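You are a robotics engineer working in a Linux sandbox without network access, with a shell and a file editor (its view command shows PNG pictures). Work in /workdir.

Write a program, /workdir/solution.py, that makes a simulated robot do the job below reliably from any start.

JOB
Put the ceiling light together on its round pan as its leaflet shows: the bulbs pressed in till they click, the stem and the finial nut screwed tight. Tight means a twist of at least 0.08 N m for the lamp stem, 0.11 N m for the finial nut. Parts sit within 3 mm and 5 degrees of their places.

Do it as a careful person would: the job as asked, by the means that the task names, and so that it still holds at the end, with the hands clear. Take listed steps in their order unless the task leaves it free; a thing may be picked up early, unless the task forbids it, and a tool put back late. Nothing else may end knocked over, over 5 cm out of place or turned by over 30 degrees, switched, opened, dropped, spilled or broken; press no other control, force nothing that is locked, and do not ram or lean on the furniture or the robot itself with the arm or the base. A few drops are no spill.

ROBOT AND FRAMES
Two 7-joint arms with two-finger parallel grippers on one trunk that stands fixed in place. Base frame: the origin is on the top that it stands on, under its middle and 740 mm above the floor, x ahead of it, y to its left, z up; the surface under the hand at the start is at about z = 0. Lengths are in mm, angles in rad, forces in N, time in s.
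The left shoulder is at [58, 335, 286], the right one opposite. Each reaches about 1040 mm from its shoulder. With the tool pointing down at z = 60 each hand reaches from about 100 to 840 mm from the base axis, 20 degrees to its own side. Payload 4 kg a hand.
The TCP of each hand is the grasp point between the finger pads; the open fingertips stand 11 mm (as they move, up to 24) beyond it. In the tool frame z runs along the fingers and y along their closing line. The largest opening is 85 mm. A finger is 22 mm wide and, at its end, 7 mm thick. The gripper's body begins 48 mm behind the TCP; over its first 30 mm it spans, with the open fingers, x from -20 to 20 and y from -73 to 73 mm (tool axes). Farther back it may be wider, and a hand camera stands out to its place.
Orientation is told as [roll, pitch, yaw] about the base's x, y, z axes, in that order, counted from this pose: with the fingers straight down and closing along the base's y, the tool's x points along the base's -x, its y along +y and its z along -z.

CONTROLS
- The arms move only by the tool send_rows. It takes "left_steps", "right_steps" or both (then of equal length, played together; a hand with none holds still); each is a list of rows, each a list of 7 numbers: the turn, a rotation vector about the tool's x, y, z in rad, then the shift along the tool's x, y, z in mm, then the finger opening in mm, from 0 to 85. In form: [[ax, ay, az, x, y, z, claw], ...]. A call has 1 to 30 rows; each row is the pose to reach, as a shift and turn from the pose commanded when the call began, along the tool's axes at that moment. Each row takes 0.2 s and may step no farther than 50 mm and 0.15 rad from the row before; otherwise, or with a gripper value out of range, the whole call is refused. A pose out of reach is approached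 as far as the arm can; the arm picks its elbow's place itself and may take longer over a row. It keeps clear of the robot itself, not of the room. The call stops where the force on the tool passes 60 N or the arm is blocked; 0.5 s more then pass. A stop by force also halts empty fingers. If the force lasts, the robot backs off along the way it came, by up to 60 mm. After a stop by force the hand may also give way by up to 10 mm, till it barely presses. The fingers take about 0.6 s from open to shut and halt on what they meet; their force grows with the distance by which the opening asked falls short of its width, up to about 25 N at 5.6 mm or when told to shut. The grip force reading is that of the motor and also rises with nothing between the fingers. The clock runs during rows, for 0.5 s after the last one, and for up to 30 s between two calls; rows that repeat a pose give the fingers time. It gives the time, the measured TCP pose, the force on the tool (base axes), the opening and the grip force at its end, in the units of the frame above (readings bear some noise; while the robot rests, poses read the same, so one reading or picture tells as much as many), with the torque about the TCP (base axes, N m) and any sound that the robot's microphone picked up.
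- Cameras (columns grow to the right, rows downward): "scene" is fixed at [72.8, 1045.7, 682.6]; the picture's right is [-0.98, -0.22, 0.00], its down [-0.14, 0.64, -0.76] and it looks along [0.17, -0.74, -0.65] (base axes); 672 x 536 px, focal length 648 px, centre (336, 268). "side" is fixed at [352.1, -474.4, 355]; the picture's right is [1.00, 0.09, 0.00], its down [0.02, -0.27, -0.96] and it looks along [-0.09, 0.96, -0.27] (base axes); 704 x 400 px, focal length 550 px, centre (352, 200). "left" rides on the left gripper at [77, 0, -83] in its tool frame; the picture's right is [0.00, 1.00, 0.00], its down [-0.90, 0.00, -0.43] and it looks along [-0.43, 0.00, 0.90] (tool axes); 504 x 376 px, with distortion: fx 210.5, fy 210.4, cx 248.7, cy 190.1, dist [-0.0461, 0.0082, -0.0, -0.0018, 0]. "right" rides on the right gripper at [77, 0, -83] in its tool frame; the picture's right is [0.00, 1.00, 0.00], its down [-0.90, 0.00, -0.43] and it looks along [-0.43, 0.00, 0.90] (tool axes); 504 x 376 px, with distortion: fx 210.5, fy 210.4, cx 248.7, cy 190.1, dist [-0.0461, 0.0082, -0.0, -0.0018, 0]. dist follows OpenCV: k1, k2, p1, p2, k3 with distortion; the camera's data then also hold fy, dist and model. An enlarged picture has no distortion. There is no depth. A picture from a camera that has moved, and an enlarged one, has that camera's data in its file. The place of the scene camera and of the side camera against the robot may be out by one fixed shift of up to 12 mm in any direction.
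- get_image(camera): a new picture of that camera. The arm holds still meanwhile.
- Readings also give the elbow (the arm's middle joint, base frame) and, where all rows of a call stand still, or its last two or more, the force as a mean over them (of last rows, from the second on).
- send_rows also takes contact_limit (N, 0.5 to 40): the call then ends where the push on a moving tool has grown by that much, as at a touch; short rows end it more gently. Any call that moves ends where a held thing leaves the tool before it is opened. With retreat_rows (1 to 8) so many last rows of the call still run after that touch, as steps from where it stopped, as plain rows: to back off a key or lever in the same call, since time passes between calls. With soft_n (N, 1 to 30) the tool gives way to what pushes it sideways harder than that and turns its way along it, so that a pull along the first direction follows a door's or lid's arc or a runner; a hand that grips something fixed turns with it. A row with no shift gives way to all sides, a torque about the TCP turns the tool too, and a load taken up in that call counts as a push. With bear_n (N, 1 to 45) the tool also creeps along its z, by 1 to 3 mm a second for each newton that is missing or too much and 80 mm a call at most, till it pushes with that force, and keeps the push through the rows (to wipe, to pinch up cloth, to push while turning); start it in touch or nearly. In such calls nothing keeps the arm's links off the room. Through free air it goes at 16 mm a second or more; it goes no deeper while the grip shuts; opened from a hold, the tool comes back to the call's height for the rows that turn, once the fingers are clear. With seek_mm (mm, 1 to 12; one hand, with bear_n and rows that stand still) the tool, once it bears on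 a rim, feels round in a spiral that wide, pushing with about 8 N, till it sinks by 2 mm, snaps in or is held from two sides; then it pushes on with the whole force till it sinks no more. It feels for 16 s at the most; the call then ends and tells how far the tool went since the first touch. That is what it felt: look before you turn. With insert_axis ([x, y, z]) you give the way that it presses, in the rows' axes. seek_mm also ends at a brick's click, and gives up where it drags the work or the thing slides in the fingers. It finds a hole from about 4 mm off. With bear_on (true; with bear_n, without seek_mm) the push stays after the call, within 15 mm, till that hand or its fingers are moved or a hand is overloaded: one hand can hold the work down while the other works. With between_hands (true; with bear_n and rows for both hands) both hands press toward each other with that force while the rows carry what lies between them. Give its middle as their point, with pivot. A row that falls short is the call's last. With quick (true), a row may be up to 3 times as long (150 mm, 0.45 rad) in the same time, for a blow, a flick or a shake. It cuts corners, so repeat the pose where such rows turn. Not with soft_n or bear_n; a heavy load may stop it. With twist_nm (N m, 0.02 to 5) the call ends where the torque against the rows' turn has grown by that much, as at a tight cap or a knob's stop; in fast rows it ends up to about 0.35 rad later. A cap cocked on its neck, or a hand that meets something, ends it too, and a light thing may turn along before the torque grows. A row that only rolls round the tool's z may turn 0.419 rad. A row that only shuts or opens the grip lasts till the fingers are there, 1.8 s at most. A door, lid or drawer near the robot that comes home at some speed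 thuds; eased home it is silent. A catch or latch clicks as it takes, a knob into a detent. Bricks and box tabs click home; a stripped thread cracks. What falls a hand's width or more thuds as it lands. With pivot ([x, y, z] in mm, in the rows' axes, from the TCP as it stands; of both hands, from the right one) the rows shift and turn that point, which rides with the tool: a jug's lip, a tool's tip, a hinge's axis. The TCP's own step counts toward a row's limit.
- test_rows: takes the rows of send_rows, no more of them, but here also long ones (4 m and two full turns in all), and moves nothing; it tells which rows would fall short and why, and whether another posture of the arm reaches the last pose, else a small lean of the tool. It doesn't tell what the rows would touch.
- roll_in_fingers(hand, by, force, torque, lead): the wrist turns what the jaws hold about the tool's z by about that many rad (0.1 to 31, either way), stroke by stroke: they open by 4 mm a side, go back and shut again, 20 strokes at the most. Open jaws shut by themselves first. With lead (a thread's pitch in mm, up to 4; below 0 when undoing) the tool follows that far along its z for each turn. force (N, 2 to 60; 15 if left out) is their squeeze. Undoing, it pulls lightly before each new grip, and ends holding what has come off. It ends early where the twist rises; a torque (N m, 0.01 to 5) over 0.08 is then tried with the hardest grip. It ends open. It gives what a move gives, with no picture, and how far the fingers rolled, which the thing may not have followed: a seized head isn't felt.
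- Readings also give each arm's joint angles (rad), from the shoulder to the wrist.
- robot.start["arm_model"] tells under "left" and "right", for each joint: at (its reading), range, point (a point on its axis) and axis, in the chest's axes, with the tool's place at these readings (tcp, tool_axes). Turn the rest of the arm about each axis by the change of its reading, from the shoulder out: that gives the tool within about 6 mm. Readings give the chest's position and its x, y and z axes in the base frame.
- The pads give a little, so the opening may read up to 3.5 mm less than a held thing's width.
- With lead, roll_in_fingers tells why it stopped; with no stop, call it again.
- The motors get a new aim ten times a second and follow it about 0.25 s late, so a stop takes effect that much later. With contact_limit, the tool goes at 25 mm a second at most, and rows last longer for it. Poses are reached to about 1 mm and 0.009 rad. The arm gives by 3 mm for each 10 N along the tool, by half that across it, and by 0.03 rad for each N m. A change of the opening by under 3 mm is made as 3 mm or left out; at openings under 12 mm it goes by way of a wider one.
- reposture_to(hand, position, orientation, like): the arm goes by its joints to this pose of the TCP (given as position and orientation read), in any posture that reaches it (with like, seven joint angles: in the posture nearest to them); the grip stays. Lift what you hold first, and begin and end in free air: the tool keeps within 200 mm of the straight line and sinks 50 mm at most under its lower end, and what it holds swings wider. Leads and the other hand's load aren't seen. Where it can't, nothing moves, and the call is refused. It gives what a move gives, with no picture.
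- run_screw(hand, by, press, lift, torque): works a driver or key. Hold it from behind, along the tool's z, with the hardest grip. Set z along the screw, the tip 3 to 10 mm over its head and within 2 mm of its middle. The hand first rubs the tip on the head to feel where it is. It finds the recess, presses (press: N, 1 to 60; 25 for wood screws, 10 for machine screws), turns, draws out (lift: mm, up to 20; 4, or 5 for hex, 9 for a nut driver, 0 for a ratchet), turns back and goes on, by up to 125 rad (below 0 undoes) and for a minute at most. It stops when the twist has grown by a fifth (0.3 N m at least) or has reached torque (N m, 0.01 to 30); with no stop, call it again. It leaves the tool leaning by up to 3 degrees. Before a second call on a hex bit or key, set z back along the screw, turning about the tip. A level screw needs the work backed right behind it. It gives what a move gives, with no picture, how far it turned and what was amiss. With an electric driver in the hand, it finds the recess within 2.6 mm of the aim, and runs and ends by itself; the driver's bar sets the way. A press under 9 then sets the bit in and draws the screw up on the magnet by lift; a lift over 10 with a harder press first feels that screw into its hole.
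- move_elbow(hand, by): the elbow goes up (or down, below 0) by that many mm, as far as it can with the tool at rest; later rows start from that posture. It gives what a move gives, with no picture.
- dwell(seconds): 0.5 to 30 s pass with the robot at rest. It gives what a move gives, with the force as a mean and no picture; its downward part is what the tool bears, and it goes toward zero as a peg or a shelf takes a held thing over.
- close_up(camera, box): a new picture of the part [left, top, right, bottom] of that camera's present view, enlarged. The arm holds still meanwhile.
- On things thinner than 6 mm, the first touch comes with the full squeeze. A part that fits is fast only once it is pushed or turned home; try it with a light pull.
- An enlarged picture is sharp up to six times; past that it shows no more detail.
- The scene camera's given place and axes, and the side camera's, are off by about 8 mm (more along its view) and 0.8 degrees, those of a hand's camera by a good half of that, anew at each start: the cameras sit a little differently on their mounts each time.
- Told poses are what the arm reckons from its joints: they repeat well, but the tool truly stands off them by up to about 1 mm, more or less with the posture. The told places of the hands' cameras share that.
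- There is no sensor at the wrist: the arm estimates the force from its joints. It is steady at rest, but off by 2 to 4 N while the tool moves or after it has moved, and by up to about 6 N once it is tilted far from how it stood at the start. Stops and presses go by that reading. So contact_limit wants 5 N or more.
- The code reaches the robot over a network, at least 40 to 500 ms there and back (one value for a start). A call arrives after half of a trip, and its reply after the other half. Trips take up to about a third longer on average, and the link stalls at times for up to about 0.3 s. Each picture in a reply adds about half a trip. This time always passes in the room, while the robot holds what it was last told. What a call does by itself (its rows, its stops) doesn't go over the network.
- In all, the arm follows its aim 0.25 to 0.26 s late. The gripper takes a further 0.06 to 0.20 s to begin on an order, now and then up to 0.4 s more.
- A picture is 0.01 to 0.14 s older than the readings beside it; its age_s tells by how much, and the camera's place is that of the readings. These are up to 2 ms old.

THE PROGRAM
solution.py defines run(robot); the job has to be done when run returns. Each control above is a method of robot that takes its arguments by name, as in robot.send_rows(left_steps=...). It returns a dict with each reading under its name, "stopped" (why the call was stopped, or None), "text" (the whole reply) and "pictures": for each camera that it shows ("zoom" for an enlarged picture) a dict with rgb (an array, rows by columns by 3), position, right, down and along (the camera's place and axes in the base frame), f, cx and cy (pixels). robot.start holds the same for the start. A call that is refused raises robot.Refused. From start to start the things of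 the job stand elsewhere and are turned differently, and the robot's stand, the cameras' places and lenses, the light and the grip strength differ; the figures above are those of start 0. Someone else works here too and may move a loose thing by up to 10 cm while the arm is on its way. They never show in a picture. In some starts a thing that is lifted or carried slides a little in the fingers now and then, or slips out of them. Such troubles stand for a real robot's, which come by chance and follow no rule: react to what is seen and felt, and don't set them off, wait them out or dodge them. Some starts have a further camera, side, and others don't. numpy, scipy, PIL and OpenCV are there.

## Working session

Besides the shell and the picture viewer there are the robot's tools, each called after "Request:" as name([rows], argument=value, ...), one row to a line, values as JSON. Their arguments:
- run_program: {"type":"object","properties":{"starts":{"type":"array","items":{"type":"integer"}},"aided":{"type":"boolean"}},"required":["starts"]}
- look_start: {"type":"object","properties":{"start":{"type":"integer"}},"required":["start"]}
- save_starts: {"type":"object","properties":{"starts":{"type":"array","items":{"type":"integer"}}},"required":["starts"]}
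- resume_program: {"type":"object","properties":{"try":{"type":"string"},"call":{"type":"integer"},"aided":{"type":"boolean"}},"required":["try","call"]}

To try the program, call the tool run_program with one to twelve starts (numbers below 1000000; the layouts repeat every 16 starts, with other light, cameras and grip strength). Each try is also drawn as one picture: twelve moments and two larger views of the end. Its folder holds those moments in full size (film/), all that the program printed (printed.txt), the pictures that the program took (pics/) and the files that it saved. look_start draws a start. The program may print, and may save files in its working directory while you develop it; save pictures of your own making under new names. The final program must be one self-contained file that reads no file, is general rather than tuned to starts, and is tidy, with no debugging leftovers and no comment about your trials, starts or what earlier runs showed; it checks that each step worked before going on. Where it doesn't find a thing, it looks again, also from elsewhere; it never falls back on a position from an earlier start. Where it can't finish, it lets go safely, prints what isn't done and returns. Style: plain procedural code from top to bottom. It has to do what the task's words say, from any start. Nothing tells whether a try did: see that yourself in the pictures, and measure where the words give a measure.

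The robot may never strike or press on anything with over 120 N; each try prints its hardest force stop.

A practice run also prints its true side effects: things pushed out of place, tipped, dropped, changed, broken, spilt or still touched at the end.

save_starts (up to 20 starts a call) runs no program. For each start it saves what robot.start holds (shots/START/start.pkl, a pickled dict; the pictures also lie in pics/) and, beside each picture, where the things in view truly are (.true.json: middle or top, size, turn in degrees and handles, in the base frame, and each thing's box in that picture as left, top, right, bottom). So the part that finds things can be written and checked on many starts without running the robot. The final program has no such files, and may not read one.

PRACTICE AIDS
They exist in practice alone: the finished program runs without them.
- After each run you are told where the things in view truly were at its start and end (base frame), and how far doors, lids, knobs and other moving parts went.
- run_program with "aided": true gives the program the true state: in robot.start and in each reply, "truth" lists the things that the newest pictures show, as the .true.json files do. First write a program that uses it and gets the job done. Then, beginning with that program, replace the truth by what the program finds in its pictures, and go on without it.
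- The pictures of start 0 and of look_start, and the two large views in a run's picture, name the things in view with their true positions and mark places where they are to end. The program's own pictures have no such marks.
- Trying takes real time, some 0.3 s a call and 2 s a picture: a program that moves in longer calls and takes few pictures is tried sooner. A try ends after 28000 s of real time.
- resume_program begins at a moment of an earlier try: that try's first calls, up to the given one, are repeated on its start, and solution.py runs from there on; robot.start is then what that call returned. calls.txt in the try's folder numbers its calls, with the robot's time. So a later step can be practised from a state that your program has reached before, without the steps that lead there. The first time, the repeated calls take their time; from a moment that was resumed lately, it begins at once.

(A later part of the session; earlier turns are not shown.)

```bash
cd /workdir && wc -l src/*.py && ls
```

```text
   31 src/a_head.py
  209 src/b_motion.py
  158 src/c_vision.py
   35 src/d_calib.py
  148 src/e_parts.py
  137 src/f_survey.py
  103 src/g_world.py
  126 src/h_plan.py
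  291 src/i_steps.py
   26 src/j_run.py
 1264 total
build.py
dev
exp
old
pics
runs
shots
solution.py
src
start0
view
```

```bash
cd /workdir && cat src/a_head.py src/b_motion.py src/e_parts.py
```

```text
"""Puts the ceiling light together: reflector, three bulbs, stem, dome shade, trim ring, finial nut."""
import cv2
import numpy as np
from scipy.optimize import least_squares
from scipy.spatial import cKDTree
from scipy.spatial.transform import Rotation

HANDS = ("left", "right")
OTHER = {"left": "right", "right": "left"}
SIDE = {"left": 1.0, "right": -1.0}
EX, EY, EZ = np.eye(3)
DOWN = np.diag([-1.0, 1.0, -1.0])
WRIST = 309.5       # from the wrist to the TCP
SPAN = (246, 727)   # from the shoulder to the wrist
CAMERA = np.array([[0, -0.9027, -0.4303, 77], [1, 0, 0, 0], [0, -0.4303, 0.9027, -83], [0, 0, 0, 1]])

NOW = {}      # the newest readings
HEARD = []    # the sounds of each call
AIM = {}      # hand -> pose last commanded
CLAW = {}     # hand -> opening last commanded
MOUNT = {}    # hand -> its camera's measured pose in the tool frame
LENS = {}     # hand -> its camera's picture size, centre and focal length
LOAD = {}     # hand -> the part that it holds: kind, pose in the tool frame, width between the pads
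LOOSE = []    # the parts that lie about, each with its kind and pose
FITTED = []   # the kinds of the parts that are on the pan, each with its pose in the pan's frame
ROOM = {}     # the pan's pose, and the heights of all that is no part of the lamp


class Trouble(Exception):
    """A step went wrong."""


# ---------------------------------------------------------------- geometry

def vec(*values):
    return np.array(values, float)


def norm(v):
    return np.linalg.norm(v, axis=-1)


def dot(a, b):
    return (a * b).sum(-1)


def unit(v):
    return v / np.maximum(norm(v), 1e-9)[..., None]


def wrap(angle, period=2 * np.pi):
    return (angle + period / 2) % period - period / 2


def heading(v):
    return np.arctan2(v[..., 1], v[..., 0])


def level(angle):
    return vec(np.cos(angle), np.sin(angle), 0)


def turn(rotvec):
    return Rotation.from_rotvec(rotvec).as_matrix()


def rotvec(matrix):
    return Rotation.from_matrix(matrix).as_rotvec()


def swing(a, b):
    """The shortest rotation vector that takes direction a to direction b."""
    axis = np.cross(a, b)
    return unit(axis) * np.arctan2(norm(axis), dot(a, b))[..., None]


def frame(origin, axes=np.eye(3)):
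    pose = np.eye(4)
    pose[:3, :3], pose[:3, 3] = axes, origin
    return pose


def apply(pose, points):
    return points @ pose[:3, :3].T + pose[:3, 3]


def inverse(pose):
    return np.linalg.inv(pose)


def shifted(pose, shift):
    return frame(shift) @ pose


def backed(pose, distance):
    return shifted(pose, -distance * pose[:3, 2])


def at_height(pose, z):
    return shifted(pose, EZ * (z - pose[2, 3]))


def pointing_down(position, side, lean=0.0):
    """Tool pose with the camera on the given side (a heading); lean tips the wrist toward that side."""
    return frame(position, turn(EZ * (side + np.pi)) @ DOWN @ turn(-EY * lean))


# ---------------------------------------------------------------- moving the arms

def shoulder(hand):
    return vec(60, 330 * SIDE[hand], 286)


def told(hand):
    axes = Rotation.from_euler("xyz", NOW[hand + "_orientation"]).as_matrix() @ DOWN
    return frame(NOW[hand + "_position"], axes)


def opening(hand):
    return NOW[hand + "_width"]


def force(hand):
    return vec(*NOW[hand + "_ft_force"])


def take_readings(reply):
    NOW.clear()
    NOW.update(reply)
    HEARD.append(str(reply.get("heard")))
    return reply


def wrist_of(hand, pose):
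    return pose[..., :3, 3] - WRIST * pose[..., :3, 2] - shoulder(hand)


def lean_and_twist(hand, pose):
    """The tool's lean from plumb, and its turn from where the camera faces away from the shoulder."""
    lean = swing(-EZ, pose[..., :3, 2])
    side = heading(dot(turn(-lean), pose[..., None, :3, 0]))
    return lean, wrap(side - heading(pose[..., :3, 3] - shoulder(hand)))


def ease(hand, poses):
    """How far the arm is from its limits at each pose: 1 is ample, under 0 is out of reach."""
    wrist, (x, y, z) = wrist_of(hand, poses), poses[:, :3, :3].transpose(2, 0, 1)
    span, sideways = norm(wrist)[:, None], unit(np.cross(EZ, wrist))
    rise = np.arccos(np.clip((421 ** 2 + span ** 2 - 314 ** 2) / (2 * 421 * span), -1, 1))
    forearm = unit(wrist - 421 * (np.cos(rise) * unit(wrist) + np.sin(rise) * np.cross(unit(wrist), sideways)))
    hinge = np.cross(forearm, z)
    swivel = np.arccos(np.clip(dot(unit(hinge), sideways), -1, 1))
    bend = np.arctan2(norm(hinge), dot(forearm, z))
    roll, twist = np.arctan2(dot(hinge, x), -dot(hinge, y)), lean_and_twist(hand, poses)[1]
    return np.min([(span[:, 0] - SPAN[0]) / 30, (SPAN[1] - span[:, 0]) / 30, (2.0 - swivel) / 0.6, (bend - 0.15) / 0.3,
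                   (1.95 - bend) / 0.3, (2.9 - np.max(np.abs([roll, twist, roll - twist]), 0)) / 0.6], 0).clip(-1, 1)


def within_reach(hand, pose):
    """The pose, drawn in or pushed out at its height till the arm can take it."""
    wrist = wrist_of(hand, pose)
    flat, (least, most) = wrist * vec(1, 1, 0), np.sqrt(np.maximum(np.square(SPAN) - wrist[2] ** 2, 0))
    return shifted(pose, unit(flat) * (np.clip(norm(flat), least, most) - norm(flat)))


def straight(a, b, step=45.0):
    """Poses from a to b, one row apart."""
    shift, spin = b[:3, 3] - a[:3, 3], rotvec(b[:3, :3] @ a[:3, :3].T)
    count = int(max(1, np.ceil(norm(shift) / step), np.ceil(norm(spin) / 0.14)))
    return [frame(a[:3, 3] + shift * k / count, turn(spin * k / count) @ a[:3, :3]) for k in range(1, count + 1)]


def across(hand, a, b):
    """Poses from a to b that keep off the robot's columns and turn the way the wrist can."""
    (lean_a, twist_a), (lean_b, twist_b) = lean_and_twist(hand, a), lean_and_twist(hand, b)
    count = int(2 + max(norm(b[:3, 3] - a[:3, 3]) / 40, (abs(twist_b - twist_a) + norm(lean_b - lean_a)) / 0.13))
    poses = []
    for s in np.arange(1, count + 1) / count:
        position = a[:3, 3] + s * (b[:3, 3] - a[:3, 3])
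        for column in (shoulder(hand)[:2], np.zeros(2)):
            ends = [min(260, norm(end[:2, 3] - column)) for end in (a, b)]
            room = min(260, ends[0] + 400 * s, ends[1] + 400 * (1 - s))
            position[:2] = column + unit(position[:2] - column) * max(room, norm(position[:2] - column))
        side = heading(position - shoulder(hand)) + twist_a + s * (twist_b - twist_a)
        poses.append(frame(position, turn(lean_a + s * (lean_b - lean_a)) @ pointing_down(position, side)[:3, :3]))
    return poses


def rows_for(hand, poses):
    steps = [inverse(AIM[hand]) @ pose for pose in poses]
    return [[*map(float, rotvec(step[:3, :3])), *map(float, step[:3, 3]), float(CLAW[hand])] for step in steps]


def play(robot, hand, poses, **options):
    """Runs the hand through the poses; returns why it stopped early, or None."""
    fine = [AIM[hand]]
    for pose in poses:
        fine += straight(fine[-1], pose, 49.0)
    for first in range(1, len(fine), 30):
        part = fine[first:first + 30]
        reply = take_readings(robot.send_rows(**{hand + "_steps": rows_for(hand, part)}, **options))
        short = next((key for key in reply if "out of reach" in key), None)
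        off = inverse(part[-1]) @ told(hand)
        AIM[hand] = part[-1] if norm(off[:3, 3]) < 1.6 and norm(rotvec(off[:3, :3])) < 0.014 else told(hand)
        if reply["stopped"]:
            AIM[hand] = told(hand)
        if hand in LOAD and opening(hand) < LOAD[hand]["width"] - 7:
            raise Trouble(f"the {LOAD.pop(hand)['kind']} slipped out of the {hand} hand")
        if reply["stopped"] or short:
            return reply["stopped"] or reply[short]
    return None


def move(robot, hand, *poses):
    """A move through free air."""
    stopped = play(robot, hand, poses)
    if stopped:
        raise Trouble(f"the {hand} arm stopped on its way: {stopped}")


def feel(robot, hand, goal, limit=6):
    """Goes slowly to the goal or to a touch; returns how far short it is."""
    play(robot, hand, straight(AIM[hand], goal, 3.0), contact_limit=limit)
    return norm(AIM[hand][:3, 3] - goal[:3, 3])


def set_claw(robot, hand, width):
    CLAW[hand] = width
    play(robot, hand, [AIM[hand]] * 2)
    return opening(hand)


def unwind(robot, hand):
    """Turns the upper arm back to the middle of its range; the tool ends where it was."""
    pose, joints = AIM[hand], NOW[hand + "_joint angles"]
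    like = [-SIDE[hand] * heading(pose[:3, 3] - shoulder(hand)), 0.2, 0, joints[3], 0, joints[5],
            -SIDE[hand] * lean_and_twist(hand, pose)[1]]
    angles = Rotation.from_matrix(pose[:3, :3] @ DOWN).as_euler("xyz")
    take_readings(robot.reposture_to(hand=hand, position=pose[:3, 3].tolist(), orientation=angles.tolist(),
                                     like=[float(angle) for angle in like]))
# ---------------------------------------------------------------- the parts' shapes
# A part's frame has its z along the part's axis and its origin at the lower end. A profile lists heights and radii.

SOCKETS = [43.1 * level(np.radians(120 * k - 90)) for k in range(3)]
SOCKET_TOP = 29.7
BULB = [(10.8, 10.5), *((53.5 + 7.3 * np.sin(a), 10.5 * np.cos(a)) for a in np.linspace(0, np.pi / 2, 9))]
STEM = [(0, 7.6), (13.8, 7.6), (13.8, 5.95), (61, 5.95), (61, 10.7), (85, 10.7), (85, 3.95), (122.5, 3.95), (122.5, 3), (124.2, 3)]
FINIAL = [(0, 11.4), (11, 11.4), (11, 12.9), (23.6, 12.9), (24.55, 9.9), (28.6, 4.27), (33.25, 5.7), (39.1, 1)]
RING = [(0, 21.1), (7, 21.1)]
PAN = [(0, 100), (19.7, 96.3), (19.7, 56), (SOCKET_TOP, 56)]
REFLECTOR = [(0, 74.45), (2, 74.45), (2, 14.5), (40, 14.5)]
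DOME = [(0, 88), (20, 87.6), (40, 85.2), (55, 81), (70, 73), (80, 63.4), (90, 46), (98, 19.6), (117.8, 19.6)]


def flanks(profile, eye, step):
    """Both sides of a turned shape as the eye sees them."""
    edges = [np.zeros((0, 6))]
    for low, high in zip(np.array(profile), np.array(profile[1:])):
        if high[0] > low[0]:
            count = int(np.ceil(norm(high - low) / step))
            h, r = (low + (np.arange(count)[:, None] + 0.5) / count * (high - low)).T
            slope = (high[1] - low[1]) / (high[0] - low[0])
            cosine = (r - slope * (h - eye[2])) / max(norm(eye[:2]), 1e-6)
            h, r, half = h[abs(cosine) < 1], r[abs(cosine) < 1], np.arccos(cosine[abs(cosine) < 1])
            for a in (heading(eye) + half, heading(eye) - half):
                points = np.column_stack([r * np.cos(a), r * np.sin(a), h])
                outward = np.column_stack([np.cos(a), np.sin(a), 0 * a - slope])
                edges.append(np.hstack([points, unit(np.cross(outward, points - eye))]))
    return np.vstack(edges)


def unhidden(edges, profile, eye):
    """The points of the edges that the turned shape doesn't hide from the eye."""
    outline = np.vstack(edges)
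    rays = outline[:, None, :3] + unit(eye - outline[:, :3])[:, None] * np.geomspace(0.6, 150, 32)[:, None]
    radii = np.interp(rays[..., 2], *np.transpose(profile), left=0, right=0)
    return outline[(norm(rays[..., :2]) > radii - 0.2).all(1)]


def pan_outline(eye):
    tops = [rectangle(socket + SOCKET_TOP * EZ, *size) for socket in SOCKETS for size in ((21.14, 17.11), (14.7, 5.53))]
    return np.vstack(tops + [circle(96.3, 19.7, 60)])


def reflector_outline(eye):
    holes = [rectangle(socket + 2 * EZ, 22.84, 18.81) for socket in SOCKETS]
    return np.vstack([circle(74.45, 2, 60), circle(14.5, 40, 20), circle(10.7, 40, 20), *holes])


def blade_outline(eye):
    """The edges of a bulb's chamfered blade on those of its faces that are turned to the eye."""
    corners = np.array([[1, 1], [-1, 1], [-1, -1], [1, -1]]) / 2
    tiers = np.array([np.column_stack([corners * size, np.full(4, z)])
                      for size, z in (((11.8, 2.35), 0), ((13.9, 4.75), 2.9), ((13.9, 4.75), 10.8))])
    after = np.roll(tiers, -1, 1)
    front = (np.cross(after - tiers, np.roll(tiers, -1, 0) - tiers) * (eye - tiers)).sum(-1) > 0
    edges = []
    for k in range(4):
        edges += [(tiers[0, k], after[0, k], 7 - 5 * (k % 2), front[0, k] or eye[2] < 0),
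                  (tiers[2, k], after[2, k], 5 - 3 * (k % 2), front[1, k]),
                  *((tiers[j, k], tiers[j + 1, k], 3 + 2 * j, front[j, k] or front[j, k - 1]) for j in (0, 1))]
    return np.vstack([line(a, b, count) for a, b, count, seen in edges if seen])


def bulb_outline(eye):
    return unhidden([flanks(BULB, eye, 2), circle(10.5, 10.8, 24), circle(10.5, 26.3, 24), blade_outline(eye)], BULB, eye)


def stem_outline(eye):
    """From near by, the sides of the hexagon and of the knurl are left out: they change as the stem turns."""
    sides = [STEM] if norm(eye) > 300 else [STEM[2:4], STEM[6:8]]
    rims = [circle(STEM[k][1], STEM[k][0], count) for k, count in ((0, 16), (2, 16), (5, 30), (6, 12), (9, 16))]
    return unhidden([flanks(side, eye, 3) for side in sides] + rims, STEM, eye)


def finial_outline(eye):
    sides = [FINIAL] if norm(eye) > 250 else [FINIAL[:2], FINIAL[5:]]
    rims = [circle(FINIAL[k][1], FINIAL[k][0], count) for k, count in ((0, 40), (3, 24), (4, 16), (6, 20))]
    return unhidden([flanks(side, eye, 1.2) for side in sides] + rims, FINIAL, eye)


def ring_outline(eye):
    return unhidden([circle(21.1, 0), circle(21.1, 7), circle(4.77, 7, 16)], RING, eye)


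def dome_outline(eye):
    return unhidden([circle(19.6, 117.8), circle(5.54, 117.8, 20), circle(88, 0)], DOME, eye)


def leaflet_outline(eye):
    """The sloping sides of a leaflet on its stand, whose origin is the middle of its foot."""
    return np.vstack([line((0, y, 0), (110, y, 190), 30) for y in (-210, 210)] + [line((0, -210, 0), (0, 210, 0), 20)])


# Per kind: its outline and profile, and the least score of a find; gripped upright, its width and how far down the tips go.
PARTS = {"pan": dict(outline=pan_outline, profile=PAN, score=0.36),
         "reflector": dict(outline=reflector_outline, profile=REFLECTOR, score=0.4, width=29, floor=23.5),
         "dome": dict(outline=dome_outline, profile=DOME, score=0.45, width=39, floor=100),
         "stem": dict(outline=stem_outline, profile=STEM, score=0.3, width=22.5, floor=62),
         "bulb": dict(outline=bulb_outline, profile=[(0, 7), (10.8, 7), *BULB], score=0.3, width=21, floor=34),
         "finial": dict(outline=finial_outline, profile=FINIAL, score=0.33, width=26, floor=11.5),
         "ring": dict(outline=ring_outline, profile=RING, score=0.33, width=42, floor=1)}

# Per kind, heights in the pan's frame: where it comes to rest when set down, where it may first touch something, and
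# where it waits while the camera looks at the lamp, how far aside; and how far above its seat the hand has to reach.
SEATS = {"reflector": dict(z=8, entry=30, look=100, aside=140, rise=45),
         "bulb": dict(z=18.8, entry=30, look=62, aside=0, rise=45),
         "stem": dict(z=20, entry=48, look=75, aside=0, rise=55),
         "dome": dict(z=8, entry=48, look=165, aside=210, rise=145),
         "ring": dict(z=126, entry=141, look=185, aside=0, rise=45),
         "finial": dict(z=139, entry=141, look=175, aside=0, rise=36)}


def length_of(kind):
    return PARTS[kind]["profile"][-1][0]


def radius_of(kind):
    return max(radius for _, radius in PARTS[kind]["profile"])


def middle(kind, pose):
    return apply(pose, length_of(kind) / 2 * EZ)


def surface(profile, step):
    """Points all over a turned shape."""
    corners = np.array([(profile[0][0], 0), *profile, (profile[-1][0], 0)], float)
    rings = np.vstack([np.linspace(a, b, int(norm(b - a) / step) + 2) for a, b in zip(corners, corners[1:])])
    return np.vstack([circle(r, h, int(6.3 * r / step) + 4)[:, :3] for h, r in rings])


def lying(position, toward):
    """The pose of a part that lies with its axis along the heading."""
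    return frame(position, np.array([np.cross(EZ, level(toward)), EZ, level(toward)]).T)


def standing(position, yaw=0.0):
    return frame(position, turn(EZ * yaw))


def rolled(pose, angle):
    return pose @ frame(np.zeros(3), turn(EZ * angle))


def tip_of(width):
    """How far the fingertips stand beyond the TCP."""
    return 24.2 - 13 * ((width / 2 - 5) / 37.5) ** 2
```

```bash
cd /workdir && cat src/c_vision.py src/d_calib.py src/f_survey.py
```

```text
# ---------------------------------------------------------------- pictures

def project(view, points):
    seen = apply(inverse(view["camera"]), points)
    return view["centre"] + view["f"] * seen[..., :2] / np.maximum(seen[..., 2:], 1.0)


def sample(image, pixels):
    """The image's values at the pixels, 0 outside it."""
    flat = np.clip(pixels, -9, 9999).reshape(-1, 2).astype(np.float32)
    grid = np.resize(flat, (len(flat) // 1024 + 1, 1024, 2))
    values = cv2.remap(image, grid, None, cv2.INTER_LINEAR).reshape(-1, *image.shape[2:])
    return values[:len(flat)].reshape(pixels.shape[:-1] + image.shape[2:])


def inside(view, pixels, border=2):
    return ((pixels > border) & (pixels < vec(*view["colour"].shape[1::-1]) - 1 - border)).all(-1)


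def as_view(picture, hand):
    """A picture with its true camera pose, and the tool's pose as it was taken."""
    left, _, right = np.linalg.svd(np.array([picture["right"], picture["down"], picture["along"]]).T)
    tool = frame(picture["position"], left @ right) @ inverse(CAMERA)
    colour = cv2.GaussianBlur(picture["rgb"].astype(np.float32), (0, 0), 0.8)
    return {"hand": hand, "tool": tool, "camera": tool @ MOUNT[hand], "colour": colour,
            "f": picture["f"], "centre": vec(picture["cx"], picture["cy"]) - 0.5}


def picture_of(robot, hand, box):
    return as_view(robot.close_up(camera=hand, box=[float(edge) for edge in box])["pictures"]["zoom"], hand)


def look(robot, hand, point, span):
    """An enlarged picture that shows about span mm around the point."""
    seen = apply(inverse(told(hand) @ MOUNT[hand]), point)
    flat, size, f = seen[:2] / max(seen[2], 1), LENS[hand]["size"], LENS[hand]["f"]
    half = size / 2 * np.clip(f * span / max(seen[2], 1) / size[1], 1 / 6, 1)
    middle = np.clip(LENS[hand]["centre"] + f * flat * (1 - 0.04 * min(flat @ flat, 2)), half, size - half)
    return picture_of(robot, hand, [*(middle - half), *(middle + half)])


# ---------------------------------------------------------------- fitting outlines to pictures
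# An outline is an array of rows: a point on an edge, and the edge's direction there.

def line(a, b, count=6):
    s = (np.arange(count)[:, None] + 0.5) / count
    a, b = vec(*a), vec(*b)
    return np.hstack([a + s * (b - a), np.tile(unit(b - a), (count, 1))])


def circle(radius, z, count=36):
    a = np.arange(count) * 2 * np.pi / count
    zero = np.zeros(count)
    return np.column_stack([radius * np.cos(a), radius * np.sin(a), zero + z, -np.sin(a), np.cos(a), zero])


def rectangle(centre, length, width, count=5):
    corners = vec(*centre) + np.array([[1, 1, 0], [-1, 1, 0], [-1, -1, 0], [1, -1, 0]]) * vec(length, width, 0) / 2
    sides = zip(corners, np.roll(corners, -1, 0))
    return np.vstack([line(0.92 * a + 0.08 * b, 0.08 * a + 0.92 * b, count) for a, b in sides])


def placed(pose, outline):
    return np.hstack([apply(pose, outline[:, :3]), outline[:, 3:] @ pose[:3, :3].T])


def traced(view, outline):
    """The outline's pixels and the directions across it."""
    pixels = project(view, outline[..., :3])
    along = unit(project(view, outline[..., :3] + 0.1 * outline[..., 3:]) - pixels)
    return pixels, along[..., ::-1] * vec(-1, 1)


def edge_directions(colour):
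    """Per pixel, the edge's direction as a doubled angle; sharp edges count alike whatever their contrast."""
    gx, gy = (cv2.Sobel(np.sqrt(colour + 4), cv2.CV_32F, *order) / 4 for order in ((1, 0), (0, 1)))
    xx, yy, xy = (cv2.transform(product, np.full((1, 3), 1 / 3)) for product in (gx * gx, gy * gy, gx * gy))
    return np.dstack([xx - yy, 2 * xy]) / (xx + yy + 0.04)[..., None]


def edge_score(view, outlines, blur):
    """For each outline, the number of its points that agree with the picture's edges."""
    if ("edges", blur) not in view:
        view["edges", blur] = cv2.GaussianBlur(edge_directions(view["colour"]), (0, 0), blur) * max(1.0, 0.6 * blur)
    pixels, normal = traced(view, outlines)
    field = sample(view["edges", blur], pixels)
    agreement = field[..., 0] * (normal[..., 0] ** 2 - normal[..., 1] ** 2) + field[..., 1] * 2 * normal.prod(-1)
    return np.minimum(agreement, 1.0).sum(-1)


def steps(limit, step):
    return np.arange(-limit, limit + step / 2, step)


def grid(*axes):
    return np.stack(np.meshgrid(*axes, indexing="ij"), -1).reshape(-1, len(axes))


def seen_outline(outline_of, pose, view):
    return placed(pose, outline_of(apply(inverse(pose), view["camera"][:3, 3])))


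def search_part(views, outline_of, poses, shifts, blur=2.0):
    """The best of the poses at the best of the shifts (on the base's axes), and its score."""
    parts = np.array_split(np.hstack([shifts, 0 * shifts])[:, None], len(shifts) // 1500 + 1)
    scores = np.zeros((len(poses), len(shifts)))
    for row, pose in zip(scores, poses):
        visible = 0
        for view in views:
            outline = seen_outline(outline_of, pose, view)
            outline = outline[inside(view, project(view, outline[:, :3]))]
            row += np.concatenate([edge_score(view, outline + part, blur) for part in parts])
            visible += len(outline)
        row /= max(visible, 30)
    which, where = np.unravel_index(scores.argmax(), scores.shape)
    return shifted(poses[which], shifts[where]), scores.max()


def nearest_edges(view, outline, reach):
    """For each point of the outline, the clearest edge within reach (pixels) across it."""
    pixels, normal = traced(view, outline)
    offsets = steps(reach + 1, 0.5)
    across_edge = pixels[:, None] + offsets[:, None] * normal[:, None]
    along = (normal[:, ::-1] * vec(-1, 1))[:, None]
    profile = sum(sample(view["colour"], across_edge + k * along) for k in (-2, -1, 0, 1, 2)) / 5
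    slope = norm(profile[:, 2:] - profile[:, :-2]) / np.sqrt(3)
    low, mid, high = slope[:, :-2], slope[:, 1:-1], slope[:, 2:]
    peaks = np.sqrt(mid) * (mid >= low) * (mid >= high) * np.exp(-0.5 * (offsets[2:-2] / reach) ** 2)
    at = np.arange(len(pixels)), peaks.argmax(1)
    offset = offsets[2:-2][at[1]] + 0.25 * (low[at] - high[at]) / np.minimum(low[at] - 2 * mid[at] + high[at], -1e-6)
    found = (peaks[at] > 0.9) & inside(view, across_edge[:, 0]) & inside(view, across_edge[:, -1])
    return pixels + offset[:, None] * normal, normal, found * np.minimum(1.0, mid[at] / 4)


def fit_part(views, outline_of, pose, about, shift, spin, reaches=(8, 5, 3, 2)):
    """The pose near the given one that lays the outline on the pictures' edges, and the share that then lies on one.
    Shift and spin tell how far it is likely to be off, on the axes of the frame `about`."""
    spread, best = np.maximum(vec(*shift, *spin), 1e-4), np.zeros(6)

    def motion(x):
        return about @ frame(x[:3], turn(x[3:])) @ inverse(about)

    for reach in reaches:
        outlines = [seen_outline(outline_of, motion(best) @ pose, view) for view in views]
        edges = [nearest_edges(view, outline, reach) for view, outline in zip(views, outlines)]
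        weight, undo = np.concatenate([edge[2] for edge in edges]), inverse(motion(best))

        def gaps(x):
            step = motion(x) @ undo
            return np.concatenate([((project(view, apply(step, outline[:, :3])) - pixels) * normal).sum(1)
                                   for view, outline, (pixels, normal, _) in zip(views, outlines, edges)])

        best = least_squares(lambda x: np.append(gaps(x) * weight, x / spread), best,
                             loss="cauchy", f_scale=reach / 4, x_scale=spread, max_nfev=12).x
    return motion(best) @ pose, np.mean((abs(gaps(best)) < 1.0) & (weight > 0.2))



# ---------------------------------------------------------------- the hand cameras' true mounts

def gripper_outline():
    """Edges of the open pads and of the palm, in the tool frame."""
    edges = []
    for s in (1, -1):
        edges += [line((-10.8, s * 42.84, -24), (-10.8, s * 42.84, 3), 12),
                  line((-6, s * 42.84, 11.2), (6, s * 42.84, 11.2), 6),
                  line((11.36, s * 44.33, -25), (11.36, s * 44.33, 5), 12),
                  line((11.36, s * 49.4, -25), (11.36, s * 49.4, 5), 12),
                  line((11.36, s * 45.3, -26.48), (11.36, s * 49, -26.48), 4),
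                  line((10, s * 45.3, 9.59), (10, s * 48.8, 9.59), 4),
                  line((10.93, s * 8.5, -48.8), (10.93, s * 14.7, -48.8), 8),
                  line((10.93, s * 15.39, -49.3), (10.93, s * 15.39, -51.1), 5),
                  line((10.93, s * 7.07, -49.01), (10.93, s * 0.8, -50.7), 8)]
    return np.vstack(edges)


def gripper_pictures(robot, hand):
    centre, f = LENS[hand]["centre"], LENS[hand]["f"]
    boxes = [(-0.85, 0.05, -0.08, 0.62), (0.06, 0.05, 0.83, 0.62), (-0.4, 0.31, 0.37, 0.88)]
    return [picture_of(robot, hand, np.tile(centre, 2) + f * vec(*box)) for box in boxes]


def measure_mount(hand, views):
    """Sets MOUNT from pictures of the hand's own open fingers; tells whether they fitted."""
    edges, views, pose = gripper_outline(), [dict(view, camera=CAMERA) for view in views], np.eye(4)
    for step, count, blur in ((1.5, 10, 5.0), (0.5, 4, 2.5)):
        pose = search_part(views, lambda eye: edges, [pose], grid(*[steps(count * step, step)] * 3), blur)[0]
    pose, share = fit_part(views, lambda eye: edges, pose, CAMERA, (5, 5, 5), (0.01, 0.01, 0.01), (8, 6, 4, 3, 2))
    MOUNT[hand] = inverse(pose) @ CAMERA
    return share > 0.22




# ---------------------------------------------------------------- finding things on the table
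# The plan is a grid of cells on the table: its rows run along x, its columns along y.

CELL = 2.0
CORNER = np.array([-100.0, -960.0])
PLAN = (460, 1000)


def plan_to_pixels(view, z):
    cells = [[0, CELL, CORNER[0]], [CELL, 0, CORNER[1]], [0, 0, z], [0, 0, 1]]
    lens = [[view["f"], 0, view["centre"][0]], [0, view["f"], view["centre"][1]], [0, 0, 1]]
    return lens @ inverse(view["camera"])[:3] @ cells


def on_plan(view, image, z):
    return cv2.warpPerspective(image, plan_to_pixels(view, z), PLAN[::-1], flags=cv2.WARP_INVERSE_MAP | cv2.INTER_LINEAR)


def cells_of(points):
    cells = np.clip(np.rint((points[..., :2] - CORNER) / CELL).astype(int), 0, np.array(PLAN) - 1)
    return cells[..., 0], cells[..., 1]


def mean_plan(views, z, layer_of):
    """The mean over the views of layer_of(the view's colours and tints as they fall on the plan at height z)."""
    total, count = 0, np.zeros(PLAN, np.float32)
    for view in views:
        seen = cv2.erode(on_plan(view, np.ones(view["colour"].shape[:2], np.uint8), z), np.ones((5, 5)))
        total = total + np.atleast_3d(layer_of(view)) * seen[..., None]
        count += seen
    return total / np.maximum(count, 1)[..., None]


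def add_tints(views):
    """Tells of each pixel how much lighter, warmer and greener than the table it is."""
    for hand in {view["hand"] for view in views}:
        own = [view for view in views if view["hand"] == hand]
        logs = np.log(np.vstack([view["colour"][::6, ::6].reshape(-1, 3) for view in own]) + 4)
        table = np.median(logs[logs.mean(1) > np.quantile(logs.mean(1), 0.4)], 0)
        for view in own:
            view["tint"] = cv2.transform(np.log(view["colour"] + 4) - table,
                                         np.array([[1 / 3, 1 / 3, 1 / 3], [1, 0, -1], [-0.6, 1, -0.4]]))


def edge_plan(views, z):
    return mean_plan(views, z, lambda view: edge_directions(on_plan(view, view["colour"], z)))


def match_plan(edges, outline):
    """Per cell, how well the plan's edges agree with a level outline about it."""
    half = np.ceil(abs(outline[:, :2]).max(0) / CELL).astype(int) + 4
    kernel = np.zeros((*(2 * half + 1), 2), np.float32)
    angle = 2 * np.arctan2(-outline[:, 4], outline[:, 3])
    np.add.at(kernel, tuple((np.rint(outline[:, :2] / CELL).astype(int) + half).T), np.stack([np.cos(angle), np.sin(angle)], 1))
    kernel = cv2.GaussianBlur(kernel, (0, 0), 0.8) / len(outline)
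    return sum(cv2.filter2D(edges[..., k], -1, kernel[..., k], borderType=cv2.BORDER_CONSTANT) for k in (0, 1))


def blob_plan(layer, radius):
    """Per cell, how much a round patch about it stands out from its surroundings."""
    return cv2.GaussianBlur(layer, (0, 0), 0.6 * radius / CELL) - cv2.GaussianBlur(layer, (0, 0), 1.8 * radius / CELL)


def peaks(score, count, gap):
    """The places of the highest scores, a gap apart."""
    score, places = score.copy(), []
    for _ in range(count):
        row, column = np.unravel_index(score.argmax(), PLAN)
        places.append(vec(*(CORNER + CELL * vec(row, column)), 0))
        cv2.circle(score, (int(column), int(row)), int(gap / CELL), float(score.min()), -1)
    return places


def views_of(views, point, count=6):
    """The views that show the point, the nearest first."""
    showing = [view for view in views if inside(view, project(view, point), 12)]
    return sorted(showing, key=lambda view: norm(view["camera"][:3, 3] - point))[:count]


def all_round(count):
    return np.arange(count) * 2 * np.pi / count


def hints(kind, views):
    """Per cell, a sign of a part of that kind; and the ways in which it may rest with that sign at the origin."""
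    if kind == "bulb":
        tint = mean_plan(views, 12, lambda view: np.clip(on_plan(view, view["tint"], 12), -0.8, 0.8))
        return blob_plan(0.5 * tint[..., 0] + tint[..., 1] + 3 * tint[..., 2], 12), \
            [lying(10.5 * EZ, a) @ frame(-43 * EZ) for a in all_round(24)]
    if kind == "finial":
        tint = mean_plan(views, 12, lambda view: np.clip(on_plan(view, view["tint"], 12), -1.2, 0))
        return blob_plan(-tint[..., 0], 14), [lying(12.6 * EZ, a) @ frame(-15 * EZ) for a in all_round(24)] + [np.eye(4)]
    z, radius, foot, turns = {"pan": (19.7, 96.3, 0, 90), "reflector": (2, 74.45, 0, 72), "dome": (118, 19.6, 0, 1),
                              "ring": (7, 21.1, 0, 1), "stem": (91, 10.7, 6, 1)}[kind]
    return match_plan(edge_plan(views, z), circle(radius, 0, 400)), [standing(foot * EZ, a) for a in all_round(turns)]


def right_colour(kind, pose, views):
    """Bulbs are pale yellow, the stem is steel, the ring and the nut are dark bronze."""
    radius, z, low, high = {"bulb": (4, 43, (-0.3, -1, 0), (9, 0.7, 1)), "stem": (3, 68, (-9, -1, -1), (9, 0.5, 0.08)),
                            "finial": (5, 14, (-9, 0.03, -1), (-0.25, 0.55, 0.08)),
                            "ring": (17, 7, (-9, 0.03, -1), (-0.25, 0.55, 0.08))}.get(kind, (0, 0, -9, 9))
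    spots = apply(pose, circle(radius, z, 12)[:, :3])
    tint = np.median(np.vstack([sample(view["tint"], project(view, spots)) for view in views]), 0)
    return ((low < tint) & (tint < high)).all()


def find(kind, views, allowed):
    """Poses where a part of that kind seems to rest, each with a score, the likeliest first."""
    signs, poses = hints(kind, views)
    outline_of, found = lamp_outline if kind == "pan" else PARTS[kind]["outline"], []
    for place in peaks(np.where(allowed, signs, signs.min()), 3 if len(poses) > 30 else 10, 20):
        near = views_of(views, place + poses[0][2, 3] * EZ + (kind in ("dome", "stem")) * 80 * EZ)
        if near:
            pose, _ = search_part(near, outline_of, [shifted(pose, place) for pose in poses],
                                  grid(steps(4, 2), steps(4, 2), [0, 4, 8]), 2.0)
            upright = pose[2, 2] > 0.7
            about = frame(pose[:3, 3]) if upright else pose @ frame(25 * EZ)
            spin = (0, 0, 0.05) if upright else (0.1, 0.1, 0)
            pose, _ = fit_part(near, outline_of, pose, about, (3, 3, 3), spin, (4, 3, 2))
            if right_colour(kind, pose, near):
                found.append(search_part(near, outline_of, [pose], np.zeros((1, 3)), 1.0))
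    return sorted(found, key=lambda item: -item[1])


def find_leaflets(views):
    edges, yaws, found = edge_plan(views, 0), steps(0.12, 0.015), []
    foot = line((0, -210, 0), (0, 210, 0), 400)
    scores = np.array([match_plan(edges, placed(standing(np.zeros(3), yaw), foot)) for yaw in yaws])
    for place in peaks(scores.max(0), 16, 60):
        pose = standing(place, yaws[scores[(slice(None), *cells_of(place))].argmax()])
        near = [view for view in views if inside(view, project(view, placed(pose, foot)[::20, :3])).any()]
        found.append(search_part(near, leaflet_outline, [pose], grid(steps(4, 2), steps(60, 2), [0]) @ pose[:3, :3].T, 1.5))
    return [pose for pose, score in found
            if score > 0.57 and all(score >= rival or norm(pose[:3, 3] - other[:3, 3]) > 300 for other, rival in found)]
```

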